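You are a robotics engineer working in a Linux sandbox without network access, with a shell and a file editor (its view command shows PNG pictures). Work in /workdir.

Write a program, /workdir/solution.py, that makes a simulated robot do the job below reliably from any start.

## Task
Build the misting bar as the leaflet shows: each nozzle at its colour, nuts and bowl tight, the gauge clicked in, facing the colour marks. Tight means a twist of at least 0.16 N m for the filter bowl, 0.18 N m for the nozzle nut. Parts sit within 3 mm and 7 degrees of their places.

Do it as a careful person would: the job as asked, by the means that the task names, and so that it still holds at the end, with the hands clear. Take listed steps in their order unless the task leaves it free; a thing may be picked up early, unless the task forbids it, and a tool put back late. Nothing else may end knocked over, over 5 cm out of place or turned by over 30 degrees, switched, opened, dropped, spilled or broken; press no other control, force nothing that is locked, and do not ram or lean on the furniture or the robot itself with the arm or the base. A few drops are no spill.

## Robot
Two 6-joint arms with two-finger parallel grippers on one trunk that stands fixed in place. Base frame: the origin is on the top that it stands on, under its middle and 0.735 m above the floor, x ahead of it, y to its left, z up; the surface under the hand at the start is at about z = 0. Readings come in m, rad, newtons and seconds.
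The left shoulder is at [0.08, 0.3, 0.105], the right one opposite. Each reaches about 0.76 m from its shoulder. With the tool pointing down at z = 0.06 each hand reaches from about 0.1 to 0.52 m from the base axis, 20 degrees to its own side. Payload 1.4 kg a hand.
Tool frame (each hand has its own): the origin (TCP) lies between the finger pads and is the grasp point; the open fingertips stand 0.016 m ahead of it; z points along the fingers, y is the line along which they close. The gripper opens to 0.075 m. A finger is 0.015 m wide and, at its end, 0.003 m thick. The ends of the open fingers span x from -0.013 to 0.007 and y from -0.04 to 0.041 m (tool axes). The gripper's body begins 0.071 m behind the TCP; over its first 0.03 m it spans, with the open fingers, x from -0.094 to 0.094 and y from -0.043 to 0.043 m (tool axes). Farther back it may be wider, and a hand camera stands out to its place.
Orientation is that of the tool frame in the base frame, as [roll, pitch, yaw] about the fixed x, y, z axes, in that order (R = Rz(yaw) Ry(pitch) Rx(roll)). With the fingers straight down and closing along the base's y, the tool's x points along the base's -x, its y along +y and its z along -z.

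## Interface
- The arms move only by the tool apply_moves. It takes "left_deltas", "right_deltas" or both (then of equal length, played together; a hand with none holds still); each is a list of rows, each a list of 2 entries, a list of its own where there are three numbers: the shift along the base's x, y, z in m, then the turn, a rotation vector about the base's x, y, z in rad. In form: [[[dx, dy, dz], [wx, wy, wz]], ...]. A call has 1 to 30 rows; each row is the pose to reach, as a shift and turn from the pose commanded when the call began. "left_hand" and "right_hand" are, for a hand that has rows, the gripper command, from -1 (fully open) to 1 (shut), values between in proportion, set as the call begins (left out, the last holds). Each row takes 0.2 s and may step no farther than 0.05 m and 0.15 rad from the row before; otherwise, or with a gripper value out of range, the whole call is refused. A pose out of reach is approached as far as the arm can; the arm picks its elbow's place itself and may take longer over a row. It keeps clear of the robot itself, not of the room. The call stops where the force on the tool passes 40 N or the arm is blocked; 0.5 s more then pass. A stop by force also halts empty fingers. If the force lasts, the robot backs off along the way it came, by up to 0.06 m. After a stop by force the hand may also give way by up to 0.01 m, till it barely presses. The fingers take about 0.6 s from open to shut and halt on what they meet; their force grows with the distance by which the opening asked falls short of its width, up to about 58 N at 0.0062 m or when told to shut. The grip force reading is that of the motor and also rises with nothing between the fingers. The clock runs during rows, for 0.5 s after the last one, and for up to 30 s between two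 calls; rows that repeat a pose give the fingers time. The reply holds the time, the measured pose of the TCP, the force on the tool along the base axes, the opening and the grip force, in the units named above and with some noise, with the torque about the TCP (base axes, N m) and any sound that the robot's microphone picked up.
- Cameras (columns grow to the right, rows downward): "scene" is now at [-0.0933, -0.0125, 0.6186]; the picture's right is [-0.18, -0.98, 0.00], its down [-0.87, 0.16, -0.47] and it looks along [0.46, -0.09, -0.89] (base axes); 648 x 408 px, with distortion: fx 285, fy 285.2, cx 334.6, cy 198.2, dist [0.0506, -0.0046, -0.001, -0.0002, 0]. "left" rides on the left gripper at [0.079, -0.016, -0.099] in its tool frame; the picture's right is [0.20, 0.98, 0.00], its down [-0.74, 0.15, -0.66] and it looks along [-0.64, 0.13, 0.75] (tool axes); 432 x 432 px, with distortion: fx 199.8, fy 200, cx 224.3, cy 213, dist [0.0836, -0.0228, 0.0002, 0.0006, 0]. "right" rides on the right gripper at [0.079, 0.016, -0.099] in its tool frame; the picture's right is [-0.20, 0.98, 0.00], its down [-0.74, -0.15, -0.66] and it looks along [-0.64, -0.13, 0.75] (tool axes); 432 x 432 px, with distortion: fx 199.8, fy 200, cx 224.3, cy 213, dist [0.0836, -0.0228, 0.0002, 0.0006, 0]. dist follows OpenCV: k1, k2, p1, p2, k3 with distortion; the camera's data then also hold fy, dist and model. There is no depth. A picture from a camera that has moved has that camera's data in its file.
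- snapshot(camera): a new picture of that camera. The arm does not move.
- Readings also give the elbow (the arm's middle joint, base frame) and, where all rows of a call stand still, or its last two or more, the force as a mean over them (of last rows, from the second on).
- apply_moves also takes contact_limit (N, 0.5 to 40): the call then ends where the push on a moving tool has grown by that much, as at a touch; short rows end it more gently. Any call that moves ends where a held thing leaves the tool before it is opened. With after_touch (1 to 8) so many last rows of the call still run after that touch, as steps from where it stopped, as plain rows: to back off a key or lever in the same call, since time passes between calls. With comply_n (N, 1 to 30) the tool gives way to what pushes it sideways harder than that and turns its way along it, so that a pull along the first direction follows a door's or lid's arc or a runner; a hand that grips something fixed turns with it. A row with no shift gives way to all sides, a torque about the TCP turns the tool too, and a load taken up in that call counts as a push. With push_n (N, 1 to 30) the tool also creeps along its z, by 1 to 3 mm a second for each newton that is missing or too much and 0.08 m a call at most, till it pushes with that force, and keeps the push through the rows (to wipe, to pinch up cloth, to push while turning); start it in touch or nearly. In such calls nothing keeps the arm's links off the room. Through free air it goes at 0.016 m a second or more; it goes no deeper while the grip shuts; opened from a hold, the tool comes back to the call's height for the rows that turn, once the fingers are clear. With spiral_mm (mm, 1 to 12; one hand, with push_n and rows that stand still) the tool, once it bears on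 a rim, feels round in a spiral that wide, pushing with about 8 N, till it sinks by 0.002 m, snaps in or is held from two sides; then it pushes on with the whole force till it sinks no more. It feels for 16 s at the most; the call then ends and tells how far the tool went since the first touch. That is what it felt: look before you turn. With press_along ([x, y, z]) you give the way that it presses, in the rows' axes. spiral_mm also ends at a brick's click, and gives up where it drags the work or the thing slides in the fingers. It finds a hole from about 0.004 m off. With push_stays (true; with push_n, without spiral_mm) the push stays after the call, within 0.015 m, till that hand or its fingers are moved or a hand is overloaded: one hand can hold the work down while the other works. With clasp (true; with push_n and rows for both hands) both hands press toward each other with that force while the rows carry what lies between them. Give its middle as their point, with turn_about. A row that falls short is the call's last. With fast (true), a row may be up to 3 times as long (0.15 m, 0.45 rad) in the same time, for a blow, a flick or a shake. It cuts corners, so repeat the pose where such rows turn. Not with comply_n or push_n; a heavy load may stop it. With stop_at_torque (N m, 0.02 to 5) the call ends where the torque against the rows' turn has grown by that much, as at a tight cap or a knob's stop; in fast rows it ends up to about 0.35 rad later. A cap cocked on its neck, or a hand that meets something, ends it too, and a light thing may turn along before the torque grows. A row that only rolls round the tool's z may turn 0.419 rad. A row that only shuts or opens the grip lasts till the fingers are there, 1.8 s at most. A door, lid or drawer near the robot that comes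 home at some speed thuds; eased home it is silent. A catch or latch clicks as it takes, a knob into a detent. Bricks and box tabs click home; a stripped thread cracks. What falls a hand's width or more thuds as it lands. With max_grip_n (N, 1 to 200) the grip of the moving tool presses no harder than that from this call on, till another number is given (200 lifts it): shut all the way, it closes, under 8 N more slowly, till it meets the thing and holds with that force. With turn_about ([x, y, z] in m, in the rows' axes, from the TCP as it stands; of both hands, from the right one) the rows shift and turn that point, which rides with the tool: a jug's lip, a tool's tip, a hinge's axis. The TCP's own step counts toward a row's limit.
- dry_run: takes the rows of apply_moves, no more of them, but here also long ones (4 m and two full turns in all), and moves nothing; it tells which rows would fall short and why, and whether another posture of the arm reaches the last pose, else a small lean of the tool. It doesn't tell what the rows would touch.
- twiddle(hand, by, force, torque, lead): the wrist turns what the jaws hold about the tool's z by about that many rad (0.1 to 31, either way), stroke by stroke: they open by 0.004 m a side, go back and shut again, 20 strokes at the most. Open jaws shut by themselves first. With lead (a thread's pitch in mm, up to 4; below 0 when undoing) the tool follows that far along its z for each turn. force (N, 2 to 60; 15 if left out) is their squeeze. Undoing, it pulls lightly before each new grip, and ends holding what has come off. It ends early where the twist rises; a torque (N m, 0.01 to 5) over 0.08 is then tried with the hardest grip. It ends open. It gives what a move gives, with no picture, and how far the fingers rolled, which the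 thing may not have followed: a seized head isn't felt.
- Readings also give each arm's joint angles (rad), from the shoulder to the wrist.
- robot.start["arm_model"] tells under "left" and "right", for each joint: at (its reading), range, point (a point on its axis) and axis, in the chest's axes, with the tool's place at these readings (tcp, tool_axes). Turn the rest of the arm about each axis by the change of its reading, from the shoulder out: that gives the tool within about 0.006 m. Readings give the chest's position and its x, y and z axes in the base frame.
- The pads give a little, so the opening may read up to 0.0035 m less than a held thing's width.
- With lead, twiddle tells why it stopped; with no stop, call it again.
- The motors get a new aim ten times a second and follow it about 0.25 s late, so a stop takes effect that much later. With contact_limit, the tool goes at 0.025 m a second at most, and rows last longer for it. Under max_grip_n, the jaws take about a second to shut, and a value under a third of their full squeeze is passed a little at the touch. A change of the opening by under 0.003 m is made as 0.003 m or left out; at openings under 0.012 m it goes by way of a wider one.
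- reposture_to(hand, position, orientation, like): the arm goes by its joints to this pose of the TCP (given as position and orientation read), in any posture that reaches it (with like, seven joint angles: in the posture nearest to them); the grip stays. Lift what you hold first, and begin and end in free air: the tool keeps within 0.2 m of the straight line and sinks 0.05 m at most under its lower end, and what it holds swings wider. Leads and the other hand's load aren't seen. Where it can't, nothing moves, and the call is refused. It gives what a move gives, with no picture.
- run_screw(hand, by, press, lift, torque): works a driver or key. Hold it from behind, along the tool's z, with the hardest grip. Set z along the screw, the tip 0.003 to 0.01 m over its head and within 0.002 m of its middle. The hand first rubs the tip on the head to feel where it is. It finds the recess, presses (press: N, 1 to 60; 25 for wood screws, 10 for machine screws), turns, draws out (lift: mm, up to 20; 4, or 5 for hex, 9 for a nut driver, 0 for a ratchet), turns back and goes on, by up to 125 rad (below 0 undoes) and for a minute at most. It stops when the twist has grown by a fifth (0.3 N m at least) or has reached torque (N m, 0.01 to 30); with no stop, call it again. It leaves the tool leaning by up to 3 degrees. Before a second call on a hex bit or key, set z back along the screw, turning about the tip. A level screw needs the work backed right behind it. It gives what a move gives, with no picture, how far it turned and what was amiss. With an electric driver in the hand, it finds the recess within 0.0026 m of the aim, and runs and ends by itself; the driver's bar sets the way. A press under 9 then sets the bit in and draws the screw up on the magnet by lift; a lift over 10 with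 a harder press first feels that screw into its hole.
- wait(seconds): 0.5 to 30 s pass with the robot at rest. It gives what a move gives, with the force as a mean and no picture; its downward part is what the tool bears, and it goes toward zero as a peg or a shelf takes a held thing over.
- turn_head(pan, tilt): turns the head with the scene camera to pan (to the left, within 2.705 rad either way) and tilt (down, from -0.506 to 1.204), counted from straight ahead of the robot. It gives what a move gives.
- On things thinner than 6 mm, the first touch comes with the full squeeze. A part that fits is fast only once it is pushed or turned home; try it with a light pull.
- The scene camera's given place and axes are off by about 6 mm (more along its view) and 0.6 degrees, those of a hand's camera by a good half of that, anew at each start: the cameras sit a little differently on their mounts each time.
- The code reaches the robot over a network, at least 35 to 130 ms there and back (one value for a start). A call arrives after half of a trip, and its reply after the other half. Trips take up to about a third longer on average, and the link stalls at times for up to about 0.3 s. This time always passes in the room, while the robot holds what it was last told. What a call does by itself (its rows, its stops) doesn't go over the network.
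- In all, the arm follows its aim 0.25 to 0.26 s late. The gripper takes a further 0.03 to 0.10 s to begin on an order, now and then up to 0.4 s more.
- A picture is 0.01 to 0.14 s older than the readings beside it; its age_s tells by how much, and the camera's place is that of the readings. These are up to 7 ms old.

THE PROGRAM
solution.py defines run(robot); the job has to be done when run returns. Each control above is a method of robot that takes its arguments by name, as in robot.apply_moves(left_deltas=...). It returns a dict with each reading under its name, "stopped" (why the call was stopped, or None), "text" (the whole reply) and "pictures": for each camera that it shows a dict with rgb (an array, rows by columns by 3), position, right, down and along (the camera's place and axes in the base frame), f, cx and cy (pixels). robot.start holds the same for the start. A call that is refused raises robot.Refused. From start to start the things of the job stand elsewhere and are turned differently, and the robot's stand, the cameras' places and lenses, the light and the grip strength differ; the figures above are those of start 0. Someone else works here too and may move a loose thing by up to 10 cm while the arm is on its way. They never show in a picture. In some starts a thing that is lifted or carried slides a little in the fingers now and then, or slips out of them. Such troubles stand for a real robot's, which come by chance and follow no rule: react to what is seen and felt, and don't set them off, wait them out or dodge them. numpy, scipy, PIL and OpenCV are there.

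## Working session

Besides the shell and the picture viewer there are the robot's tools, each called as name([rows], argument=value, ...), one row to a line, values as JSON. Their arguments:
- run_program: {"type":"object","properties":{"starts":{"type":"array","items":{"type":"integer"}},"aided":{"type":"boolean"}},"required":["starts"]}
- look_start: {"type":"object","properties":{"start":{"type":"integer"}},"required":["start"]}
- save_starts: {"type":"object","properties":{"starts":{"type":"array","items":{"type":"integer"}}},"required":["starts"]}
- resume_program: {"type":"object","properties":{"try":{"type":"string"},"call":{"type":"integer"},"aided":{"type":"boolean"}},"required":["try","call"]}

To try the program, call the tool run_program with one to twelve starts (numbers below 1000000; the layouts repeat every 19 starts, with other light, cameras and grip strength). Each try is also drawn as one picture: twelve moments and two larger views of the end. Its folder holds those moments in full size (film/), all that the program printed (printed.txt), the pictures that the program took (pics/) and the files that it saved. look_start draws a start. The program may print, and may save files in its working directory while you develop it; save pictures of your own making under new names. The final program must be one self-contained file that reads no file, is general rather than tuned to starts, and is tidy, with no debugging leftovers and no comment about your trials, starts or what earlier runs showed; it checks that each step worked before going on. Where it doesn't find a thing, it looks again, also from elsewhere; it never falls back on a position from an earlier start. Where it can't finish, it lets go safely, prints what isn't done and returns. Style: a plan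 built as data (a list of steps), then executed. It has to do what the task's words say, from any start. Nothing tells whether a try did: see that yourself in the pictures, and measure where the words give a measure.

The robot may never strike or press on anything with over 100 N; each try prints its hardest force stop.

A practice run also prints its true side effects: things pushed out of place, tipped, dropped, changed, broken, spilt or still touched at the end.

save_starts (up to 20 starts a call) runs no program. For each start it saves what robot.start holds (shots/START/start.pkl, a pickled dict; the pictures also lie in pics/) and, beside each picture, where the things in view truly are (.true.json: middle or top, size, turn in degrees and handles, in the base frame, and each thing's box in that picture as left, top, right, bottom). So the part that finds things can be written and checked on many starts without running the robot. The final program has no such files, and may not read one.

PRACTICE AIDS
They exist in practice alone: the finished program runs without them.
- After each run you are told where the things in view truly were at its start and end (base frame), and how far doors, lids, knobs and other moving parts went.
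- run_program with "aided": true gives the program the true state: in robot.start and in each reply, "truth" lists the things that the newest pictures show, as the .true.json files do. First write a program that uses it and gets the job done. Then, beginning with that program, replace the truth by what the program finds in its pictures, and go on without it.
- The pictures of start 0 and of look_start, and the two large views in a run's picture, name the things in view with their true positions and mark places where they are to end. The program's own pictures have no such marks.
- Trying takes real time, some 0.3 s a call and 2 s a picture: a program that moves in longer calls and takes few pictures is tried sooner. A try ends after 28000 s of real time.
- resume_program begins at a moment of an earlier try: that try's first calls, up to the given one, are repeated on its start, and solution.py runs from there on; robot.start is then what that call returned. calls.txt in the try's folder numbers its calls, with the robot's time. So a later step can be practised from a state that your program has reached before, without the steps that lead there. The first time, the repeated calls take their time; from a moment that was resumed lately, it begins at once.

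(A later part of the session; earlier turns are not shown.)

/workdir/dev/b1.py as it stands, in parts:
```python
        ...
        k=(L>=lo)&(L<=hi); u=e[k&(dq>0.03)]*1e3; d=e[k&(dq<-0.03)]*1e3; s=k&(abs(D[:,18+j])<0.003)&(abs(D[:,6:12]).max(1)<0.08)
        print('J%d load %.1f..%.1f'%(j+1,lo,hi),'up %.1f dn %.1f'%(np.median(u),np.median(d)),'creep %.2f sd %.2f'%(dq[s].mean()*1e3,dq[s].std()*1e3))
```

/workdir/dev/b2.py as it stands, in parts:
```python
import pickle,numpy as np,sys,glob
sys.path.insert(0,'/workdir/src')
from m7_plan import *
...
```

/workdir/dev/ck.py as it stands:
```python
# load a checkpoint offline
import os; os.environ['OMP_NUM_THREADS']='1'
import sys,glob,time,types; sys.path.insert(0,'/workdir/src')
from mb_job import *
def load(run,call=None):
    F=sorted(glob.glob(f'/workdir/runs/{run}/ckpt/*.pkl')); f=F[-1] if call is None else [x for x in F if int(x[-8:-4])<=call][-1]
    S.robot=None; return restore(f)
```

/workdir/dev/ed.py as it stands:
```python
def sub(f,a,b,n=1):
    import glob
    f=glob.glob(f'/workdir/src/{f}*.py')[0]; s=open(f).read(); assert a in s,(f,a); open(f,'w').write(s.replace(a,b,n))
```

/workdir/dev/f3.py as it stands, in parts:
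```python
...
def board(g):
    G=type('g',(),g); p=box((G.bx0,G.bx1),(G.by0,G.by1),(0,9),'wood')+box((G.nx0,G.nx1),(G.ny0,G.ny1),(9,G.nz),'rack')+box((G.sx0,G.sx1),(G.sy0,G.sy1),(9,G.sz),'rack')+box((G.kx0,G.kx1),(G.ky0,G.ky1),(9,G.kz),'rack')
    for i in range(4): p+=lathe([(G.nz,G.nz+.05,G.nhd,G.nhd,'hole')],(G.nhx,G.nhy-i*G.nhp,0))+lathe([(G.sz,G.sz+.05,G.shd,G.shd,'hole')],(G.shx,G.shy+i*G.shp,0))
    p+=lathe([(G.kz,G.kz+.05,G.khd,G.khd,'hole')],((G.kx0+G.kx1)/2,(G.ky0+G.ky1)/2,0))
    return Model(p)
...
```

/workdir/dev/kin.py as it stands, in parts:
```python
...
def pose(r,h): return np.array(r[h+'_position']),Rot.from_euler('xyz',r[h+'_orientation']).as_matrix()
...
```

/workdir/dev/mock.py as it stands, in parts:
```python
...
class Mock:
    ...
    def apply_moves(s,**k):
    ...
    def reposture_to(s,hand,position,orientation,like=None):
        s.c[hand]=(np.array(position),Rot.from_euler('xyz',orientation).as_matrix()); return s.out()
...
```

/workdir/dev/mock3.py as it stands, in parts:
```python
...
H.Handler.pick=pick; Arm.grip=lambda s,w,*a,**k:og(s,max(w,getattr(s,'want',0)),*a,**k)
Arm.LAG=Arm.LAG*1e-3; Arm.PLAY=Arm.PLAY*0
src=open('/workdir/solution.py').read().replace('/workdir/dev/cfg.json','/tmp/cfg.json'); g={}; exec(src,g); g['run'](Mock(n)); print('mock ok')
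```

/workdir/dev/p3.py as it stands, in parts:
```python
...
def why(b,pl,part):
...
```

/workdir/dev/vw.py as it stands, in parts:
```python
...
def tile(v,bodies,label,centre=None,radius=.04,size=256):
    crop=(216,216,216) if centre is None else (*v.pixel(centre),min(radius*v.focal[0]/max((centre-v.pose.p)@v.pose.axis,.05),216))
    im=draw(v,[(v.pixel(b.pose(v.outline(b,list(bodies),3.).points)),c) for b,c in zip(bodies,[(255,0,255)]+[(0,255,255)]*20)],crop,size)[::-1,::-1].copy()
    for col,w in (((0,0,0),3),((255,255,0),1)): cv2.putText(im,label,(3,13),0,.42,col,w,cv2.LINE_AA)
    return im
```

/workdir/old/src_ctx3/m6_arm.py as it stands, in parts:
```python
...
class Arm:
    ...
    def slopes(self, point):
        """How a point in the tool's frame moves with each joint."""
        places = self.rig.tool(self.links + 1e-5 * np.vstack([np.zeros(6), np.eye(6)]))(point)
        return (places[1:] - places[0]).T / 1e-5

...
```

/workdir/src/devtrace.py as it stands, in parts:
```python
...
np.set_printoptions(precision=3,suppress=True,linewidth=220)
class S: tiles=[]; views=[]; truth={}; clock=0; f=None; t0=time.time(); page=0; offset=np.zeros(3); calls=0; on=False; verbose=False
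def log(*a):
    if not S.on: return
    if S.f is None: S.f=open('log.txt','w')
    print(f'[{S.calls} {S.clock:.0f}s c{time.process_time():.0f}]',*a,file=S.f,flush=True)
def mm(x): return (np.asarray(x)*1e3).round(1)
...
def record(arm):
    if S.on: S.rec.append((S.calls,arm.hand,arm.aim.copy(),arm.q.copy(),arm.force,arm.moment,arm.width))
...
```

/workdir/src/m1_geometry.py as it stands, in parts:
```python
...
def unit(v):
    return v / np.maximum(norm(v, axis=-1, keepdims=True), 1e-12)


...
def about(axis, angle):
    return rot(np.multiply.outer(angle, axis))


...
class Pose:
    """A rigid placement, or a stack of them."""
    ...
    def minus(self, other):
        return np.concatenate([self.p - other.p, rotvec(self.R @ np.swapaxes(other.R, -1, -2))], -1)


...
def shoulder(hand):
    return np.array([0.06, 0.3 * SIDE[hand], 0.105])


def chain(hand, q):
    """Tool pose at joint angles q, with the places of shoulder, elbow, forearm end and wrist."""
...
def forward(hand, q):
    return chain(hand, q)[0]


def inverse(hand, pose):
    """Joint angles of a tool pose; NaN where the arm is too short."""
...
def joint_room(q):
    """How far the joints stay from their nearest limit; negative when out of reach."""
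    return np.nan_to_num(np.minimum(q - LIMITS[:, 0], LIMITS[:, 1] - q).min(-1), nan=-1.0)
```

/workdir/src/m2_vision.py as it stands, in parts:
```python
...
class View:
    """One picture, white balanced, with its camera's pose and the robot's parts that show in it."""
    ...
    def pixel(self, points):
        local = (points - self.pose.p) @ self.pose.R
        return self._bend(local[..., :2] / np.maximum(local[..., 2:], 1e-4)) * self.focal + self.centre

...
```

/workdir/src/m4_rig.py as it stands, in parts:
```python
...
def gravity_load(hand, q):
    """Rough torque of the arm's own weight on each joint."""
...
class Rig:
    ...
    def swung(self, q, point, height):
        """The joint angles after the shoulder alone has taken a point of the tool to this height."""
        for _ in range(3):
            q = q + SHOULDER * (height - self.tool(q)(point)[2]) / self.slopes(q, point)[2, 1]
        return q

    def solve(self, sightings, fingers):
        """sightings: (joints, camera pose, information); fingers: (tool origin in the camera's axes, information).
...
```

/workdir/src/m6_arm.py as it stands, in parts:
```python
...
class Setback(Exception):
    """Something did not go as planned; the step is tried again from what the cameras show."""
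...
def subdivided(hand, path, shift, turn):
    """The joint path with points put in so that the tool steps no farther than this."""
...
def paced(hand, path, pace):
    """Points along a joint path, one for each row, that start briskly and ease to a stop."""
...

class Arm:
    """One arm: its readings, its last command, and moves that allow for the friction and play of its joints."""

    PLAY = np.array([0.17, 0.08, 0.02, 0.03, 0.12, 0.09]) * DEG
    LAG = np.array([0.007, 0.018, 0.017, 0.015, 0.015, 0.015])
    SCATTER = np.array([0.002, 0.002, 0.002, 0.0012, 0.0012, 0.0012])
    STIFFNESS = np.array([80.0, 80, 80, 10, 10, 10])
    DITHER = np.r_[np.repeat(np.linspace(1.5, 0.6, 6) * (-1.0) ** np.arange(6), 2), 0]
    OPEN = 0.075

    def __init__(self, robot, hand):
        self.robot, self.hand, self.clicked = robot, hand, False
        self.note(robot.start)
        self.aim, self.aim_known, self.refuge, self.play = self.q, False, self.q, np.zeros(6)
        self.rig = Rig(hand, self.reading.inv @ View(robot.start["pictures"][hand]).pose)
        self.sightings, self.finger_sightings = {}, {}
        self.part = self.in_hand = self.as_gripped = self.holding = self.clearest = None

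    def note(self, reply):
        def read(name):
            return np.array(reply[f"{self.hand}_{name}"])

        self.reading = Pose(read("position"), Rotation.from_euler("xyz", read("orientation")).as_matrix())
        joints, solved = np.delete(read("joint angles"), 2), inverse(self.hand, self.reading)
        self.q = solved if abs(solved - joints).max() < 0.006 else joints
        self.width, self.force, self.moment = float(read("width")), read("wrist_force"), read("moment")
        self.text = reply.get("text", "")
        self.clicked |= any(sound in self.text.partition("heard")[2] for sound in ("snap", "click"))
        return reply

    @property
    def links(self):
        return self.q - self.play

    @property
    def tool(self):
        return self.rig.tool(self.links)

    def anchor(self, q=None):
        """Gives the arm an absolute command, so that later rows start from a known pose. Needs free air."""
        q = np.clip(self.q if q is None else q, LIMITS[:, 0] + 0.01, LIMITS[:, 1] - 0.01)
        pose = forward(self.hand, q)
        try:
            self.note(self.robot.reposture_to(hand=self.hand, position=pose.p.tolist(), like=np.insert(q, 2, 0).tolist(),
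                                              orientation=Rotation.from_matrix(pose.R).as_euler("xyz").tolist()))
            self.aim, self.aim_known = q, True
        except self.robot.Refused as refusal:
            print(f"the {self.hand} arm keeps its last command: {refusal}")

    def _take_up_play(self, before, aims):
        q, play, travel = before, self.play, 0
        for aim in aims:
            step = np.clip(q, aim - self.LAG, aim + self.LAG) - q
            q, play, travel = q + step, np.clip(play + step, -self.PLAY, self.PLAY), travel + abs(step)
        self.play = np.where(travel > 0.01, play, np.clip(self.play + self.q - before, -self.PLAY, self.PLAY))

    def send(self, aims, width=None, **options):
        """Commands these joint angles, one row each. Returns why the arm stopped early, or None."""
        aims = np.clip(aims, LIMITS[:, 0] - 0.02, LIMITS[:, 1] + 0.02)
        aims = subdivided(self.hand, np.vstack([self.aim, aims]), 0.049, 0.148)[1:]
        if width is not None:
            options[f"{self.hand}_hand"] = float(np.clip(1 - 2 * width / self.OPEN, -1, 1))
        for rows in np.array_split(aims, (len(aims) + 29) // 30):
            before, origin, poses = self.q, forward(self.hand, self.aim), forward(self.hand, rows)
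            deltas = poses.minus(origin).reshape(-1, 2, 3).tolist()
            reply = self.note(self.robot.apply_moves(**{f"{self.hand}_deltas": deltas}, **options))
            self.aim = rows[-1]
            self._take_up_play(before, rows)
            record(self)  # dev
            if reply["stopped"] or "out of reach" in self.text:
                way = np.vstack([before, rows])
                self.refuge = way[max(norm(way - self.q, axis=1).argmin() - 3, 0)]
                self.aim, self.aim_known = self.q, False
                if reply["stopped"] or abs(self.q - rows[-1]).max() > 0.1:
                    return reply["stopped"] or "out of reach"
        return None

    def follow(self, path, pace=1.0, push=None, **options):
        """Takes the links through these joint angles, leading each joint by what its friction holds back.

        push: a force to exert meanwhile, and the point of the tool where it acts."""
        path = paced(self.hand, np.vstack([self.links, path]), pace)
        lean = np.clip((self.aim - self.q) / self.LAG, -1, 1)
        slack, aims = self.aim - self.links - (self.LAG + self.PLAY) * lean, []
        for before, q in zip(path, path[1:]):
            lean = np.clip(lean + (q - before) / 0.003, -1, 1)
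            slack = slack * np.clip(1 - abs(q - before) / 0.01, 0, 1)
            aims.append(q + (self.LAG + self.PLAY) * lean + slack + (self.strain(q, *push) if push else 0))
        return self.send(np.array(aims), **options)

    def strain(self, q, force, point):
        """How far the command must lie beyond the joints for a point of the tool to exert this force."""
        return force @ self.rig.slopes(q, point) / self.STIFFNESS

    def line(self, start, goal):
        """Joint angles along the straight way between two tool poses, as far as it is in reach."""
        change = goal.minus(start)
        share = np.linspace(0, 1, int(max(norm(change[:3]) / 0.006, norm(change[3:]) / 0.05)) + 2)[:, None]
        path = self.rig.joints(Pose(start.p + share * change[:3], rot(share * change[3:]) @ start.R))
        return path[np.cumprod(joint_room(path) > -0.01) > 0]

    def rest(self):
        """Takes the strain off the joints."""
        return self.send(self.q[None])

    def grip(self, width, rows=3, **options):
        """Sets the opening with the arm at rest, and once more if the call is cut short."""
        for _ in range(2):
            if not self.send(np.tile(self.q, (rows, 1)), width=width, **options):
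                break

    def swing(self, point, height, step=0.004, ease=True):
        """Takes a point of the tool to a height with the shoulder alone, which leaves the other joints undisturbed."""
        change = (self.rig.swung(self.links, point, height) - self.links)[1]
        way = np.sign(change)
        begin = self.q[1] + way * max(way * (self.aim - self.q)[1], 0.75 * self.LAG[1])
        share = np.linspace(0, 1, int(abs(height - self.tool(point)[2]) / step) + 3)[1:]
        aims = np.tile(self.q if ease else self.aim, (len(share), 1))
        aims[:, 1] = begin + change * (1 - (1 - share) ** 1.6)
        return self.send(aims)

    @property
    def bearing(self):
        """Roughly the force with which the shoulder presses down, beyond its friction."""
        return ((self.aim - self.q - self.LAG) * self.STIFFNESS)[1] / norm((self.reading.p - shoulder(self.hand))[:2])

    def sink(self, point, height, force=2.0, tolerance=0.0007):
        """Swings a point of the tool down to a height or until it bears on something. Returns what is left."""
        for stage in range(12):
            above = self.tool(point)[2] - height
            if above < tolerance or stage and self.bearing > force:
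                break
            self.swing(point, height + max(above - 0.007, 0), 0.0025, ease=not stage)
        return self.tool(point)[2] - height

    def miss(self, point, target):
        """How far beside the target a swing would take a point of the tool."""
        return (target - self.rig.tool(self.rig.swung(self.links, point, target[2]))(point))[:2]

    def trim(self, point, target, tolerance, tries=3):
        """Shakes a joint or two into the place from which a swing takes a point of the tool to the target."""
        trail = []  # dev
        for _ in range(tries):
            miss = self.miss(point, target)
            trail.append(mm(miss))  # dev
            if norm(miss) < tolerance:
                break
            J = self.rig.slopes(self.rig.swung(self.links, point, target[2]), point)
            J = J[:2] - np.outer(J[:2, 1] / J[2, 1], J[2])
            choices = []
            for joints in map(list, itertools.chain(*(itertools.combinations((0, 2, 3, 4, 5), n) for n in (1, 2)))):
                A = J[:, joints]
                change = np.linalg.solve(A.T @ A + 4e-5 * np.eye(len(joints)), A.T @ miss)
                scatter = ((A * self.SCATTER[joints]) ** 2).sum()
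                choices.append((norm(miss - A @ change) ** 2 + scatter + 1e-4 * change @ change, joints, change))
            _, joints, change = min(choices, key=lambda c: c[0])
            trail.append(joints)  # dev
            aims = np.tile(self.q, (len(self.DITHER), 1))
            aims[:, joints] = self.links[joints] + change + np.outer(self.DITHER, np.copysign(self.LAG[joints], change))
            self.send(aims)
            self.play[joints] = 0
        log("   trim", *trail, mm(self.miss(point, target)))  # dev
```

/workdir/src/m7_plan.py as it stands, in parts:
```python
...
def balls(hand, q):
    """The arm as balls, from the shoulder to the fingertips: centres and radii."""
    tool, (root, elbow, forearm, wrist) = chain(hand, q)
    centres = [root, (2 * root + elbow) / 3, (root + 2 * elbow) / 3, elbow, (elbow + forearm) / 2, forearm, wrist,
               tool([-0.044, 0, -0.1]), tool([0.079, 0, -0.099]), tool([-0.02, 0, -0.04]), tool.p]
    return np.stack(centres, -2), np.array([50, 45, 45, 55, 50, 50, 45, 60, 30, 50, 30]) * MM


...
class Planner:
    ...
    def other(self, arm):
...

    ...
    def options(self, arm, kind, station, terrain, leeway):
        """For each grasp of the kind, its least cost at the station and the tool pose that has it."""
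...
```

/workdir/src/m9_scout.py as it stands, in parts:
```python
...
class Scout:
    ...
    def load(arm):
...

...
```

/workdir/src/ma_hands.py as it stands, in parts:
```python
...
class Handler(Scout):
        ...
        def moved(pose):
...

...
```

```bash
cd /workdir; cat > dev/b3.py <<'E'
import pickle,numpy as np,sys,glob
sys.path.insert(0,'/workdir/src')
from m7_plan import *
np.set_printoptions(precision=1,suppress=True,linewidth=200)
rows=[]
for n,f in enumerate(sorted(glob.glob('/workdir/runs/01[3-9]_*/rec.pkl'))):
    R=pickle.load(open(f,'rb')); log_=open(f.replace('rec.pkl','log.txt')).read().split('\n')
    stops=[int(l[1:].split()[0]) for l in log_ if '<apply_moves>' in l and ('torque' in l or 'reach' in l or 'force' in l or 'left the' in l)]
    first=min(stops+[1e9])
    for hand in ('left','right'):
        r=[x for x in R if x[1]==hand and x[0]<first]
        if len(r)<20: continue
        A=np.array([x[2] for x in r]); Q=np.array([x[3] for x in r]); free=forward(hand,Q).p[:,2]>0.03
        dq=np.diff(Q,axis=0); e=(A-Q)[1:]; ok=free[1:]&free[:-1]
        rows.append(np.c_[gravity_load(hand,Q[1:]),dq,e,np.full(len(e),2*n+(hand=='left')),ok])
D=np.vstack(rows); D=D[D[:,-1]>0]; print(len(D))
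for j in range(6):
    L=D[:,j]; dq=D[:,6+j]; e=D[:,12+j]*1e3
    P=np.percentile(L,[0,5,15,30,50,70,85,100]) if j in(1,2,3) else [-1,1]
    for lo,hi in zip(P,P[1:]):
        k=(L>=lo)&(L<=hi); u=e[k&(dq>0.015)]; d=e[k&(dq<-0.015)]
        print('J%d load %.1f..%.1f'%(j+1,lo,hi),'up',len(u),np.percentile(u,[16,50,84]),'dn',len(d),np.percentile(d,[16,50,84]))
# per arm spread for J2 down
L=D[:,1]; out=[]
for a in np.unique(D[:,18]):
    k=(D[:,18]==a)&(D[:,7]>0.015)&(L>6)
    if k.sum()>8: r=D[k,13]*1e3/(2.2*L[k]); out.append((np.median(r),r.std()))
print(np.round(np.array(out).T*10,1))
E
python3 dev/b3.py
```

```text
4058
J1 load -1.0..1.0 up 804 [ 3.6  7.2 10.1] dn 849 [-11.   -7.7  -4.3]
J2 load -2.4..1.0 up 21 [ 3.3  8.1 17.6] dn 164 [-9.7 -5.7 -1.6]
J2 load 1.0..3.1 up 75 [ 5.2  9.5 13.6] dn 296 [-16.2 -10.4  -3.9]
J2 load 3.1..5.6 up 221 [ 7.4 12.1 16.7] dn 214 [-21.5 -17.3  -9.6]
J2 load 5.6..7.4 up 239 [13.8 17.3 20.8] dn 179 [-28.4 -24.6 -18.4]
J2 load 7.4..8.3 up 180 [16.7 20.2 24.3] dn 105 [-33.3 -27.5  15.7]
J2 load 8.3..8.9 up 112 [17.4 21.  24.4] dn 29 [-31.4 -22.6 195.9]
J2 load 8.9..12.4 up 214 [17.4 22.8 27.9] dn 19 [-34.9 -33.1 -27. ]
J3 load 2.7..4.0 up 19 [-8.4 10.1 13.9] dn 156 [-21.4  -4.2  10.9]
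J3 load 4.0..4.8 up 118 [ 9.5 14.5 17.3] dn 127 [-22.4 -18.4 -10.2]
J3 load 4.8..4.9 up 142 [10.1 14.4 18.5] dn 141 [-23.2 -17.7  -9.6]
J3 load 4.9..5.1 up 222 [11.  15.1 18.9] dn 206 [-25.5 -19.6 -10.5]
J3 load 5.1..5.2 up 94 [10.8 15.  20. ] dn 106 [-25.6 -19.6 -12.5]
J3 load 5.2..5.3 up 89 [10.1 14.7 19.2] dn 103 [-23.9 -18.7  -2.7]
J3 load 5.3..5.9 up 214 [12.  16.7 20.6] dn 85 [-24.8 -20.3 -15.1]
J4 load -0.6..-0.1 up 97 [ 6.4 12.6 16.7] dn 40 [-17.1 -13.4  -6.6]
J4 load -0.1..0.0 up 126 [ 6.4 11.8 15.9] dn 47 [-14.7 -10.9   0.5]
J4 load 0.0..0.2 up 188 [ 8.6 12.9 16. ] dn 114 [-15.5 -10.9   8.9]
J4 load 0.2..0.3 up 184 [ 9.4 14.6 18.2] dn 123 [-18.3 -14.8  -6.9]
J4 load 0.3..0.4 up 104 [ 7.2 13.3 18.7] dn 103 [-21.4 -16.6  -8.3]
J4 load 0.4..0.7 up 86 [ 8.  15.1 20.8] dn 248 [-22.2 -16.7 -12. ]
J4 load 0.7..1.2 up 80 [ 7.8 17.  24.1] dn 251 [-24.2 -18.6  -7. ]
J5 load -1.0..1.0 up 831 [11.2 15.2 20. ] dn 848 [-20.9 -16.2 -11.2]
J6 load -1.0..1.0 up 892 [ 9.9 14.9 18.8] dn 879 [-20.2 -15.3 -10.5]
[[11.4 11.5 11.3 12.  12.1 11.2 10.3 12.1 12.6 10.7 11.8 10.9 10.9 10.7 10.  11.8 11.3 11.4 13.9 12.2 10.1 11.2 10.3 11.7 11.4 10.2 12.3 10.5]
 [ 2.6  2.1  1.9  1.8  2.4  5.5  2.8  1.4  2.4  2.1  6.9  1.5  2.4  3.9  1.9  2.2  1.6  1.7  1.9  2.1  1.9  1.9  1.4  1.8  1.8  2.5  2.9  2.8]]
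```

```bash
cd /workdir; cat dev/p3.py; grep -n "no way" runs/016_start22/log.txt | head -3; ls runs/016_start22/ckpt | tr '\n' ' '
```

```text
import sys; sys.path.insert(0,'/workdir/dev'); from p1 import *
import collections
def why(b,pl,part):
    st=Station(part.pose); T=b.terrain(part); G=grasps_of(part.kind); tools=pl.spins(part.kind,part.pose)[:,None]@G.tool
    tilt=np.broadcast_to(G.tilt,tools.p.shape[:2]).ravel(); W=np.broadcast_to(G.width,tools.p.shape[:2]).ravel(); tools=Pose(tools.p.reshape(-1,3),tools.R.reshape(-1,3,3))
    ok=(tools.axis[:,2]<-.25)&(abs(tools.R[:,2,1])<.65); tools,tilt,W=tools[ok],tilt[ok],W[ok]
    for arm in pl.arms:
        q=arm.rig.joints(tools); l=arm.rig.joints(tools.shifted(.02*Z)); reach=np.minimum(joint_room(q),joint_room(l)+.04); i=np.flatnonzero(reach>-.03)
        if not len(i): print('  ',arm.hand,'no reach'); continue
        r=l[i]-np.outer(.02/norm((tools.p[i]-shoulder(arm.hand))[:,:2],axis=1),SHOULDER)
        M=np.c_[reach[i]*100,pl.hand_room(arm,q[i],W[0]+.013,T)*1e3,np.array([pl.body_room(arm,a,T) for a in (q[i],l[i],r)]).T*1e3,np.array([self_room(arm.hand,a) for a in (q[i],l[i],r)]).T*1e3]
        sc=np.minimum(M[:,0]-4,M[:,1:5].min(1)+2)
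        for k in np.argsort(-sc)[:3]: print('  ',arm.hand,'tilt %.0f'%(tilt[i][k]/DEG),M[k].round(0),q[i][k].round(2))
if __name__=='__main__':
  for s in map(int,sys.argv[1].split(',')):
    b,pl=make(s,s)
    for p in b.parts:
        if min(norm((p.middle-shoulder(h))[:2]) for h in SIDE)<.16: print(s,p.kind.name,mm(p.middle),'board',mm(b.board.pose.inv(p.middle)),'tip %.0f'%(p.tip/DEG)); why(b,pl,p)
327:[366 664s c77] !!! there is no way to take the red nozzle
332:[369 677s c81] !!! there is no way to take the red nozzle
337:[371 682s c85] !!! there is no way to take the red nozzle
0065.pkl 0120.pkl 0123.pkl 0145.pkl 0182.pkl 0217.pkl 0247.pkl 0277.pkl 0308.pkl 0366.pkl 0369.pkl 0371.pkl 0373.pkl 0375.pkl 0377.pkl 0379.pkl 0381.pkl 0383.pkl 0385.pkl 
```

```bash
cd /workdir; cat runs/01[3-6]*/log.txt | grep "<apply_moves>\|<reposture\|<twiddle" | sed 's/^\[[^]]*\]//; s/[0-9.+-]\+/N/g' | cut -c1-260 | sort | uniq -c | sort -rn | head -30; cat runs/016*/log.txt | grep "!!!" | sed 's/^\[[^]]*\]//; s/[0-9.+-]\+/N/g' | cut -c1-100| sort | uniq -c | sort -rn | head -40
```

```text
    156    <apply_moves>  right hand out of reach, approached as far as the arm can: row N (row N: the arm would meet the other arm; short by N m and N rad)
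     48    <apply_moves> stopped in row N (left hand): the torque grew by the amount asked 
     24    <apply_moves>  the right forearm leant on something, up to N N
     23    <apply_moves>  right hand out of reach, approached as far as the arm can: row N (row N: the arm would meet the other arm; short by N m and N rad) / the right forearm leant on something, up to N N
     19    <apply_moves>  right hand out of reach, approached as far as the arm can: row N (row N: the arm would meet the robot's body; short by N m and N rad) / the right forearm leant on something, up to N N
     12    <apply_moves> stopped in row N (left hand): the arm was blocked (forearm on something outside)  / the left forearm leant on something, up to N N / hardest press of base, trunk or arm so far: N N
      8    <apply_moves> stopped in row N (left hand): the arm was blocked (hand on something outside) 
      7    <apply_moves> None left hand out of reach, approached as far as the arm can: row N (row N: the arm would meet the robot's body; short by N m and N rad)
      6    <apply_moves>  the left forearm leant on something, up to N N
      3    <apply_moves> None  / heard: snap
      2    <apply_moves>  right hand out of reach, approached as far as the arm can: row N (row N: joint N at its end (N is at the shoulder); short by N m and N rad)
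      1    <apply_moves> stopped in row N (right hand): the held thing left the tool 
      1    <apply_moves> stopped in row N (left hand): the held thing left the tool 
      1    <apply_moves> stopped in row N (left hand): the arm was blocked (forearm on something outside) left hand out of reach, approached as far as the arm can: row N (row N: the arm would meet the robot's body; short by N m and N rad) / the left forearm leant on s
      1    <apply_moves>  left hand out of reach, approached as far as the arm can: row N (row N: joint N at its end (N is at the shoulder); short by N m and N rad)
     19  !!! the bowl is nowhere to be seen
     18  !!! the fingers missed the red nozzle
     15  !!! the strainer has moved
     15  !!! the fingers missed the strainer
     10  !!! there is no way to take the red nozzle
      9  !!! the bowl is not where it was
      9  !!! the bowl has moved
      8  !!! the nut does not go in
      7  !!! the fingers missed the green nozzle
      7  !!! the bar has moved
      6  !!! the strainer is not where it was
      5  !!! the strainer does not go in
      5  !!! the screen has moved
      2  !!! the right arm cannot reach that far
      2  !!! the fingers missed the bowl
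      2  !!! the bowl is not in its place
      1  !!! there is no room for the fingers at the screen
      1  !!! the strainer cannot be put there as it is held
      1  !!! the red nozzle has moved
      1  !!! the red nozzle does not go in
      1  !!! the nut is not where it was
      1  !!! the left arm cannot get out of the way
      1  !!! the green nozzle has moved
      1  !!! the green nozzle does not go in
      1  !!! the bowl does not go in
```

```bash
cd /workdir; cat > dev/t9.py <<'E'
import sys; sys.path.insert(0,'/workdir/dev')
from ck import *
import importlib.util,re
src=open('/workdir/dev/p3.py').read(); exec(src[src.index('def why'):src.index("if __name__")])
j=load('016_start22',308); b=j.bench
for p in b.parts:
    if 'red' in p.kind.name: print(mm(p.middle),p.tip/DEG,p.pose.axis,mm(b.board.pose.inv(p.middle))); why(b,j.planner,p); P=p
for p in b.parts:
    if norm(p.middle-P.middle)<.12: print(p.kind.name,mm(p.middle))
print(mm(b.board.pose.p),[mm(a.rig.x[6:9]) for a in j.arms])
E
python3 dev/t9.py; sed -n 318,328p runs/016_start22/log.txt | cut -c1-200
```

```text
[ 138.6 -314.5   17.3] 97.0226531045737 [-0.988 -0.091 -0.122] [-176.  -357.5   17.3]
   left tilt 120 [  2.  -5. -63. -65. -66.   1.  21.  38.] [ 1.35  1.11  0.6   1.    1.09 -1.88]
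   left tilt 120 [  5.  -6. -67. -69. -70.   0.  20.  36.] [ 1.36  1.11  0.61  0.99  1.09 -1.87]
   left tilt -75 [ 35. -19. -69. -69. -70.  17.  17.  25.] [1.46 1.   0.84 0.75 1.92 1.37]
   right tilt -60 [ 10. -43. -32. -40. -40. -24. -32. -32.] [ 1.33 -0.72  2.83  1.38  2.34  1.34]
   right tilt -65 [ 16. -38. -26. -43. -43. -18. -35. -35.] [ 1.18 -0.74  2.81  1.32  2.3   1.16]
   right tilt -45 [ -3. -43. -38. -39. -39. -30. -31. -31.] [-1.85 -0.48  2.82  1.48  0.84 -2.03]
blue nozzle [ 143.6 -264.9   16.7]
green nozzle [ 213.  -381.9   24.7]
red nozzle [ 138.6 -314.5   17.3]
[312.   44.4  -0. ] [array([-21.1,   3.3,  -0.8]), array([-14.2,   4.1,   0. ])]
[357 652s c73]    sight 0.63 473 [ 0.5  0.2 -0.3] [-0.1   0.15  0.32]
[357 652s c73]   line up [ 0.5 -0.6] 1.8 tip 1.8
[360 656s c73]   tap 1 sunk 6.7 [-0.8  0.3 -6.7] bearing 3.0
[361 656s c73] held 0.79 [-0.   0.4 -0. ] [-0.8 -0.2  0.4] strainer [ 325.6 -124.7   82. ] tip 3 | err [ 1.6  1.3 -1. ] tilt 3 yaw 51.0 true [ 324. -126.   83.]
[361 656s c73]    sight 0.60 471 [-0.1  0.8 -1. ] [-0.01  0.08  0.12]
[366 664s c74]    sight 0.60 438 [-0.2  0.1 -0.6] [-0.03  0.07  0.13]
[366 664s c74]    sight 0.55 169 [-2.1  0.3  0.2] [0.02 0.05 0.06]
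[366 664s c74] inspect 0.78 [ 0.2  0.2 -0.5] strainer [ 326.4 -125.8   72.8] tip 1 | err [ 2.4  0.2 -1.2] tilt 0 yaw 53.0 true [ 324. -126.   74.]
[366 664s c74] ===== red nozzle on its strainer
[366 664s c77] !!! there is no way to take the red nozzle
[366 664s c77] ===== red nozzle on its strainer
```

```bash
cd /workdir; python3 - <<'E'
s=open('src/m6_arm.py').read()
i=s.index('class Arm:')
new='''class Arm:
    """One arm: its readings, its last command, and moves that allow for the friction and play of its joints."""

    PLAY = np.array([0.17, 0.08, 0.02, 0.03, 0.12, 0.09]) * DEG
    FRICTION = np.array([7.2, 6, 6, 12, 15.2, 15]) * 1e-3
    DRAG = np.array([0, 2.2, 2.2, 6, 0, 0]) * 1e-3
    SCATTER = np.array([0.002, 0.002, 0.002, 0.0012, 0.0012, 0.0012])
    STIFFNESS = np.array([80.0, 80, 80, 10, 10, 10])
    DITHER = np.r_[np.repeat(np.linspace(1.5, 0.6, 6) * (-1.0) ** np.arange(6), 2), 0]
    OPEN = 0.075

    def __init__(self, robot, hand):
        self.robot, self.hand, self.clicked, self.other = robot, hand, False, None
        self.note(robot.start)
        self.aim, self.aim_known, self.play = self.q, False, np.zeros(6)
        self.rig = Rig(hand, self.reading.inv @ View(robot.start["pictures"][hand]).pose)
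        self.sightings, self.finger_sightings = {}, {}
        self.part = self.in_hand = self.as_gripped = self.holding = self.clearest = None

    def note(self, reply):
        def read(name):
            return np.array(reply[f"{self.hand}_{name}"])

        self.reading = Pose(read("position"), Rotation.from_euler("xyz", read("orientation")).as_matrix())
        joints, solved = np.delete(read("joint angles"), 2), inverse(self.hand, self.reading)
        self.q = solved if abs(solved - joints).max() < 0.006 else joints
        self.width, self.force, self.moment = float(read("width")), read("wrist_force"), read("moment")
        self.clicked |= any(sound in reply.get("text", "").partition("heard")[2] for sound in ("snap", "click"))
        return reply

    @property
    def links(self):
        return self.q - self.play

    @property
    def tool(self):
        return self.rig.tool(self.links)

    def friction(self, q=None):
        """How far each joint lags behind its command when it moves, and how far it sags besides."""
        load = self.DRAG * gravity_load(self.hand, self.q if q is None else q)
        return self.FRICTION + abs(load), 0.18 * load

    @property
    def lean(self):
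        """Which way the command pulls each joint: 1 or -1 where it is about to move."""
        lag, sag = self.friction()
        return (self.aim + sag - self.q) / lag

    def anchor(self, q=None):
        """Gives the arm an absolute command, so that later rows start from a known pose. Needs free air."""
        q = np.clip(self.q if q is None else q, LIMITS[:, 0] + 0.01, LIMITS[:, 1] - 0.01)
        pose = forward(self.hand, q)
        try:
            self.note(self.robot.reposture_to(hand=self.hand, position=pose.p.tolist(), like=np.insert(q, 2, 0).tolist(),
                                              orientation=Rotation.from_matrix(pose.R).as_euler("xyz").tolist()))
            self.aim, self.aim_known = q, True
        except self.robot.Refused as refusal:
            print(f"the {self.hand} arm keeps its last command: {refusal}")

    def _take_up_play(self, before, aims):
        q, play, travel, lag = before, self.play, 0, self.friction()[0]
        for aim in aims:
            step = np.clip(q, aim - lag, aim + lag) - q
            q, play, travel = q + step, np.clip(play + step, -self.PLAY, self.PLAY), travel + abs(step)
        self.play = np.where(travel > 0.01, play, np.clip(self.play + self.q - before, -self.PLAY, self.PLAY))

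    def _play_rows(self, rows, options):
        """One call. Returns what was amiss, or None. A stop sets both arms' commands to where they are."""
        before, deltas = self.q, forward(self.hand, rows).minus(forward(self.hand, self.aim)).reshape(-1, 2, 3)
        reply = self.note(self.robot.apply_moves(**{f"{self.hand}_deltas": deltas.tolist()}, **options))
        self.aim, short = rows[-1], "out of reach" in reply["text"]
        self._take_up_play(before, rows)
        record(self)  # dev
        if reply["stopped"] or short:
            for arm in (self, self.other):
                arm.note(reply)
                arm.aim, arm.aim_known = arm.q, False
        if "leant on" in reply["text"] or short and abs(self.q - rows[-1]).max() > 0.06:
            return reply["stopped"] or "blocked"
        return reply["stopped"]

    def send(self, aims, width=None, **options):
        """Commands these joint angles, one row each. Returns whether a torque that was asked for ended the move."""
        aims = np.clip(aims, LIMITS[:, 0] - 0.02, LIMITS[:, 1] + 0.02)
        aims = subdivided(self.hand, np.vstack([self.aim, aims]), 0.049, 0.148)[1:]
        if width is not None:
            options[f"{self.hand}_hand"] = float(np.clip(1 - 2 * width / self.OPEN, -1, 1))
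        for rows in np.array_split(aims, (len(aims) + 29) // 30):
            way, amiss = np.vstack([self.q, rows]), self._play_rows(rows, options)
            if self.part and (amiss and "left the tool" in amiss or self.width < self.holding - 0.006):
                name, self.part = self.part.kind.name, None
                raise Setback(f"the {name} slipped out of the fingers", self.tool.p)
            if amiss and "torque" in amiss:
                return True
            if amiss and "blocked" in amiss:
                refuge = way[max(norm(way - self.q, axis=1).argmin() - 3, 0)]
                refuge = refuge + self.friction()[0] * np.clip((refuge - self.q) / 0.003, -1, 1)
                self._play_rows(subdivided(self.hand, np.array([self.aim, refuge]), 0.03, 0.1)[1:31], {})
            if amiss:
                raise Setback(f"the {self.hand} arm was stopped: {amiss.partition(';')[0]}")
        return False

    def follow(self, path, pace=1.0, push=None, **options):
        """Takes the links through these joint angles, leading each joint by what its friction holds back.

        push: a force to exert meanwhile, and the point of the tool where it acts."""
        path = paced(self.hand, np.vstack([self.links, path]), pace)
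        (lags, sags), lean = self.friction(path), np.clip(self.lean, -1, 1)
        slack, aims = self.aim + sags[0] - self.links - (lags[0] + self.PLAY) * lean, []
        for before, q, lag, sag in zip(path, path[1:], lags[1:], sags[1:]):
            lean = np.clip(lean + (q - before) / 0.003, -1, 1)
            slack = slack * np.clip(1 - abs(q - before) / 0.01, 0, 1)
            aims.append(q + (lag + self.PLAY) * lean - sag + slack + (self.strain(q, *push) if push else 0))
        return self.send(np.array(aims), **options)

    def strain(self, q, force, point):
        """How far the command must lie beyond the joints for a point of the tool to exert this force."""
        return force @ self.rig.slopes(q, point) / self.STIFFNESS

    def line(self, start, goal):
        """Joint angles along the straight way between two tool poses, as far as it is in reach."""
        change = goal.minus(start)
        share = np.linspace(0, 1, int(max(norm(change[:3]) / 0.006, norm(change[3:]) / 0.05)) + 2)[:, None]
        path = self.rig.joints(Pose(start.p + share * change[:3], rot(share * change[3:]) @ start.R))
        return path[np.cumprod(joint_room(path) > -0.01) > 0]

    def rest(self):
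        """Takes the strain off the joints."""
        self.send(self.q[None])

    def grip(self, width, rows=3, **options):
        """Sets the opening with the arm at rest, and once more if the call is cut short."""
        try:
            self.send(np.tile(self.q, (rows, 1)), width=width, **options)
        except Setback:
            self.send(np.tile(self.q, (rows, 1)), width=width, **options)

    def swing(self, point, height, step=0.004, ease=True):
        """Takes a point of the tool to a height with the shoulder alone, which leaves the other joints undisturbed."""
        change, (lag, sag) = (self.rig.swung(self.links, point, height) - self.links)[1], self.friction()
        begin = self.q[1] - sag[1] + np.sign(change) * lag[1] * max(np.sign(change) * self.lean[1], 0.85)
        share = np.linspace(0, 1, int(abs(height - self.tool(point)[2]) / step) + 3)[1:]
        aims = np.tile(self.q if ease else self.aim, (len(share), 1))
        aims[:, 1] = begin + change * (1 - (1 - share) ** 1.6)
        self.send(aims)

    @property
    def bearing(self):
        """Roughly the force with which the shoulder presses down, beyond its friction."""
        return ((self.lean - 1) * self.friction()[0] * self.STIFFNESS)[1] / norm((self.reading.p - shoulder(self.hand))[:2])

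    def sink(self, point, height, force=2.0, stage=0.006):
        """Swings a point of the tool down in stages, to a height or until it bears on something or the wrist gives.
        Returns what is left."""
        for count in range(12):
            before, above = self.q, self.tool(point)[2] - height
            if above < 0.0007:
                break
            self.swing(point, height + max(above - stage, 0), 0.0025, ease=not count)
            given = self.rig.slopes(self.links, point)[2, 2:] @ (self.q - before)[2:]
            log("    sink", mm(self.tool(point)[2] - height), mm(given), "%.1f" % self.bearing) if S.fine else 0  # dev
            if self.bearing > force or given > max(0.4 * min(above, stage), 0.0008):
                break
        return self.tool(point)[2] - height

    def scrub(self, point, reach):
        """Feels for a hole near a point of the tool that bears on its rim: lifts it, sets it down this far to one side
        and zigzags it lightly across to the other. Returns whether it sank in or was caught on the way."""
        start, J = self.tool(point), self.rig.slopes(self.links, point)
        along = np.eye(6)[3] * np.copysign(1 / norm(J[:2, 3]), J[2, 3])
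        level, across = -SHOULDER * (J[2] @ along) / J[2, 1], 1 / norm(J[:2, 0])
        way, up = unit(J @ (along + level)), self.rig.swung(self.links, point, start[2] + 0.002)
        self.follow([up, up - reach * (along + level)], 0.06)
        self.sink(point, start[2] - 0.003, 1.2, 0.003)
        middle, swerve, progress = self.q[0], 1, np.linspace(0, 0.0022, 10)[1:, None]
        for _ in range(7):
            moved, (lag, sag) = self.tool(point) - start, self.friction()
            drag = (np.sign(along[3]) * self.lean[3] - 1) * lag[3]
            log("    scrub along %.1f across %.1f z %.1f drag %.0f" % (moved @ way / MM, np.cross(Z, way) @ moved / MM, moved[2] / MM, drag * 1e3), "%.1f" % self.bearing, mm(self.q[0] - middle) / across)  # dev
            if moved[2] < -0.0014 or drag > 0.032:
                return True
            if moved @ way > reach:
                break
            aims = self.q + progress * (along + level)
            aims[:, 1] += lag[1] - sag[1] + 0.0018 * across
            aims[:, 3] += np.sign(along[3]) * (lag[3] + max(drag, 0)) - sag[3]
            aims[:, 0] = middle + swerve * (lag[0] + self.PLAY[0] + 1.2 * reach * across) * np.repeat([1, -1, 1], 3)
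            self.send(aims)
            swerve = -swerve
        return False

    def miss(self, point, target):
        """How far beside the target a swing would take a point of the tool."""
        return (target - self.rig.tool(self.rig.swung(self.links, point, target[2]))(point))[:2]

    def trim(self, point, target, tolerance, tries=3):
        """Shakes a joint or two into the place from which a swing takes a point of the tool to the target."""
        trail = []  # dev
        for _ in range(tries):
            miss = self.miss(point, target)
            trail.append(mm(miss))  # dev
            if norm(miss) < tolerance:
                break
            if norm(miss) > 0.025:
                raise Setback(f"the {self.hand} hand is too far off its aim")
            J = self.rig.slopes(self.rig.swung(self.links, point, target[2]), point)
            J = J[:2] - np.outer(J[:2, 1] / J[2, 1], J[2])
            choices = []
            for joints in map(list, itertools.chain(*(itertools.combinations((0, 2, 3, 4, 5), n) for n in (1, 2)))):
                A = J[:, joints]
                change = np.linalg.solve(A.T @ A + 4e-5 * np.eye(len(joints)), A.T @ miss)
                scatter = ((A * self.SCATTER[joints]) ** 2).sum()
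                choices.append((norm(miss - A @ change) ** 2 + scatter + 1e-4 * change @ change, joints, change))
            _, joints, change = min(choices, key=lambda c: c[0])
            trail.append(joints)  # dev
            aims, (lag, sag) = np.tile(self.q, (len(self.DITHER), 1)), self.friction()
            aims[:, joints] = (self.links - sag)[joints] + change + np.outer(self.DITHER, np.copysign(lag[joints], change))
            self.send(aims)
            self.play[joints] = 0
        log("   trim", *trail, mm(self.miss(point, target)))  # dev
'''
open('src/m6_arm.py','w').write(s[:i]+new)
E
sed -i 's/on=False; verbose=False/on=False; verbose=False; fine=True/' src/devtrace.py
sed -i 's/Arm.LAG=Arm.LAG\*1e-3;/Arm.FRICTION=Arm.FRICTION*1e-3; Arm.DRAG=Arm.DRAG*0;/' dev/mock3.py; grep -n "LAG" -r src dev/*.py | head; cat dev/p1.py; cat dev/vw.py; grep -h "leant" runs/016_start36/log.txt | head -3 | cut -c1-250;  grep -h "blocked" runs/01*/log.txt | cut -c1-120 | head -20
```

```text
dev/mock2.py:20:Arm.LAG=Arm.LAG*1e-3; Arm.PLAY=Arm.PLAY*0
# offline plan test on true layouts (random yaws for lying parts)
import os; os.environ['OMP_NUM_THREADS']='1'
import sys,glob,json,pickle,time,types; sys.path.insert(0,'/workdir/src')
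from mb_job import *
KINDS={k.name:k for k in KIT}
def make(s,seed):
    rng=np.random.default_rng(seed); rob=types.SimpleNamespace(start=pickle.load(open(f'/workdir/shots/{s}/start.pkl','rb')))
    arms=[Arm(rob,h) for h in SIDE]; b=Bench(rob,arms); b.floor=0; b.lay_out(Body(bar_model(),Pose(np.r_[RED[s],0]*MM)),MARKS); T={}
    for f in glob.glob(f'/workdir/shots/{s}/pics/*.true.json'):
        for t in json.load(open(f))['things']: T[t['name'],tuple(t['centre'])]=t
    for t in T.values():
        k=KINDS.get(NAME.get(t['name'],t['name'].replace('mist ','')))
        if not k: continue
        R=about(Z,rng.uniform(0,7))@about(Y,(-1 if k is GAUGE else 1)*t['tilt']*DEG); p=Pose(np.array(t['centre'])-R@k.model.centre,R); part=Part(k.model,p,kind=k); part.pose=b.finder.rest_of(part)[0]; b.parts.append(part)
    return b,Planner(arms)
if __name__=='__main__':
  for s in map(int,sys.argv[1].split(',')):
    b,pl=make(s,int(sys.argv[2])+s); out=[]; t0=time.time()
    for st in make_plan(MARKS):
        P=[p for p in b.parts if p.kind is st.kind and not p.seat]; goal=st.station(b); txt=st.kind.name[:3]+':'
        if P:
            part=min(P,key=lambda p:norm(p.middle-goal.pose.p))
            for n in range(6):
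                leg=pl.way(part,goal,b.waystations(part),b.terrain(part),())
                if not leg: txt+='FAIL'; break
                arm,tool,_,_,to=leg; g=S.grasp[0]; G=grasps_of(st.kind); txt+=f"{arm.hand[0].upper()}{G.tilt[g]/DEG:.0f}"+(f"[{S.total:.1f}]" if n==0 and S.total>2.5 else '')
                arm.part=part; arm.in_hand=G.tool[g].inv; arm.width=G.width[g]
                if pl.put_pose(arm,to,b.terrain(part)) is None: txt+='NOPUT'
                arm.part=None; part.pose=to.pose
                if to is goal: break
                txt+='>'+('h' if to.hole else 'l' if part.tip>.5 else 's')+'>'
        else: part=Part(st.kind.model,goal.pose,kind=st.kind); b.parts.append(part); txt+='?'
        if st.torque:
            k=pl.stroke(st.kind,b.bar.pose(st.seat(st.rest).p),b.terrain(part)); txt+='/'+(f"{k[0].hand[0].upper()}{5*len(k[1].p)}t{angle_between(k[1].axis[0],-Z)/DEG:.0f}" if k else 'NOSTROKE')
        part.seat=st.seat(st.rest); st.part=part; b.move_bar(b.bar.pose); out.append(txt)
    print(s,' '.join(out),f'{time.time()-t0:.0f}s',flush=True)
# saved views of a run
import os; os.environ['OMP_NUM_THREADS']='1'
import sys,glob,time,types; sys.path.insert(0,'/workdir/src')
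from mb_job import *
KINDS={k.name:k for k in KIT}; BAR,BOARD,SUR,BACK,STAND=bar_model(),board_model(),surroundings_model(),backdrop_model(),stand_model()
def getview(run,call):
    v=pickle.load(open(glob.glob(f'/workdir/runs/{run}/views/{call:04d}.pkl')[0],'rb')); v.image=v.raw.astype(np.float32)*np.float32(v.gains); v.call=call; v.run=run
    v.barb,v.boardb=Body(BAR,v.bar),Body(BOARD,v.board); v.fix=[v.barb,v.boardb,Body(SUR,v.board),Body(BACK,v.board),Body(STAND,Pose())]
    v.parts=[Part(KINDS[n].model,p,kind=KINDS[n],seat=s) for n,p,s in v.state]; v.tool=v.robot[0].pose
    v.true=Pose(np.r_[RED[int(run.split('start')[-1].split('_')[0])%19],0]*1e-3)@v.board.inv
    return v
def calls(run): return [int(f[-8:-4]) for f in sorted(glob.glob(f'/workdir/runs/{run}/views/*.pkl'))]
def truth(v,name): return [t for t in v.truth.values() if NAME.get(t['name'],t['name'].replace('mist ',''))==name]
def sheet(T,c=6,out='v'):
    T=T+[T[0]*0]*(-len(T)%c); cv2.imwrite(f'/workdir/pics/{out}.png',np.vstack([np.hstack(T[i:i+c]) for i in range(0,len(T),c)])[:,:,::-1])
def tile(v,bodies,label,centre=None,radius=.04,size=256):
    crop=(216,216,216) if centre is None else (*v.pixel(centre),min(radius*v.focal[0]/max((centre-v.pose.p)@v.pose.axis,.05),216))
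    im=draw(v,[(v.pixel(b.pose(v.outline(b,list(bodies),3.).points)),c) for b,c in zip(bodies,[(255,0,255)]+[(0,255,255)]*20)],crop,size)[::-1,::-1].copy()
    for col,w in (((0,0,0),3),((255,255,0),1)): cv2.putText(im,label,(3,13),0,.42,col,w,cv2.LINE_AA)
    return im
[479 922s c95]   <apply_moves>  the left forearm leant on something, up to 11 N
[481 925s c95]   <apply_moves>  the left forearm leant on something, up to 12 N
[482 928s c95]   <apply_moves>  the left forearm leant on something, up to 9 N
[302 557s c97]   <apply_moves> stopped in row 2 (left hand): the arm was blocked (hand on something outside) 
[319 579s c98]   <apply_moves> stopped in row 2 (left hand): the arm was blocked (hand on something outside) 
[337 601s c98]   <apply_moves> stopped in row 1 (left hand): the arm was blocked (hand on something outside) 
[369 642s c99]   <apply_moves> stopped in row 2 (left hand): the arm was blocked (hand on something outside) 
[385 662s c100]   <apply_moves> stopped in row 2 (left hand): the arm was blocked (hand on something outside) 
[403 684s c100]   <apply_moves> stopped in row 1 (left hand): the arm was blocked (hand on something outside) 
[435 726s c101]   <apply_moves> stopped in row 2 (left hand): the arm was blocked (hand on something outside) 
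[450 744s c101]   <apply_moves> stopped in row 2 (left hand): the arm was blocked (hand on something outside) 
[274 537s c84]   <apply_moves> stopped in row 3 (left hand): the arm was blocked (forearm on something outside)  / the l
[274 537s c84] !!! the left arm was stopped: stopped in row 3 (left hand): the arm was blocked (forearm on something out
[275 538s c84]   <apply_moves> stopped in row 4 (left hand): the arm was blocked (forearm on something outside)  / the l
[275 538s c84] !!! the left arm was stopped: stopped in row 4 (left hand): the arm was blocked (forearm on something out
[276 540s c84]   <apply_moves> stopped in row 4 (left hand): the arm was blocked (forearm on something outside)  / the l
[276 540s c84] !!! the left arm was stopped: stopped in row 4 (left hand): the arm was blocked (forearm on something out
[277 541s c84]   <apply_moves> stopped in row 4 (left hand): the arm was blocked (forearm on something outside)  / the l
[277 541s c84] !!! the left arm was stopped: stopped in row 4 (left hand): the arm was blocked (forearm on something out
[278 542s c84]   <apply_moves> stopped in row 4 (left hand): the arm was blocked (forearm on something outside)  / the l
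[278 542s c84] !!! the left arm was stopped: stopped in row 4 (left hand): the arm was blocked (forearm on something out
[279 544s c84]   <apply_moves> stopped in row 4 (left hand): the arm was blocked (forearm on something outside)  / the l
[279 544s c84] !!! the left arm was stopped: stopped in row 4 (left hand): the arm was blocked (forearm on something outgrep: src/__pycache__/m6_arm.cpython-313.pyc: binary file matches
```

```bash
cd /workdir; python3 - <<'E'
import sys; sys.path.insert(0,'dev')
from ed import sub
sub('m1','''    """Tool pose at joint angles q, with the places of shoulder, elbow, forearm end and wrist."""''','''    """Tool pose at joint angles q, with the places of shoulder, elbow, forearm end, wrist and the wrist's motor."""''')
sub('m1','''    R = R @ about(Z, s * (q[4] - np.pi / 2)) @ about(X, -s * q[5]) @ FLANGE
    return Pose(links[-1] + R @ TCP, R), links''','''    motor = links[-1] + R @ (0.06 * Z)
    R = R @ about(Z, s * (q[4] - np.pi / 2)) @ about(X, -s * q[5]) @ FLANGE
    return Pose(links[-1] + R @ TCP, R), links + [motor]''')
sub('m4','for p in links + [links[3]','for p in links[:4] + [links[3]')
sub('m3','ends = links + [tool','ends = links[:4] + [tool')
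sub('m7','''    tool, (root, elbow, forearm, wrist) = chain(hand, q)''','''    tool, (root, elbow, forearm, wrist, motor) = chain(hand, q)''')
sub('m7','''forearm, wrist,
               tool''','''forearm, wrist, motor,
               tool''')
sub('m7','[50, 45, 45, 55, 50, 50, 45, 60,','[50, 45, 45, 55, 50, 50, 45, 40, 60,')
E
cat > dev/t10.py <<'E'
import sys; sys.path.insert(0,'/workdir/dev'); from p1 import *
st=pickle.load(open('/workdir/shots/0/start.pkl','rb')); v=View(st['pictures']['scene']); im=cv2.resize(st['pictures']['scene']['rgb'],None,fx=2,fy=2,interpolation=cv2.INTER_CUBIC)
for h in SIDE:
    q=np.delete(st[h+'_joint angles'],2); C,R=balls(h,q)
    for c,r in zip(C,R):
        d=(c-v.pose.p)@v.pose.axis
        if d>.05: cv2.circle(im,tuple(int(x) for x in v.pixel(c)*2),int(2*r*v.focal[0]/d),(255,0,255),1,cv2.LINE_AA)
cv2.imwrite('/workdir/pics/v.png',im[:,:,::-1])
E
python3 dev/t10.py; ls runs/016_start36/film | head -20;  ls runs/016_start36
```

```text
00_0s.png
01_57s.png
02_100s.png
03_196s.png
04_305s.png
05_426s.png
06_652s.png
07_850s.png
08_1050s.png
09_1233s.png
10_1441s.png
11_1705s.png
calls.txt
ckpt
film
film.png
log.txt
pics
printed.txt
rec.pkl
solution.py
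tiles
views
```

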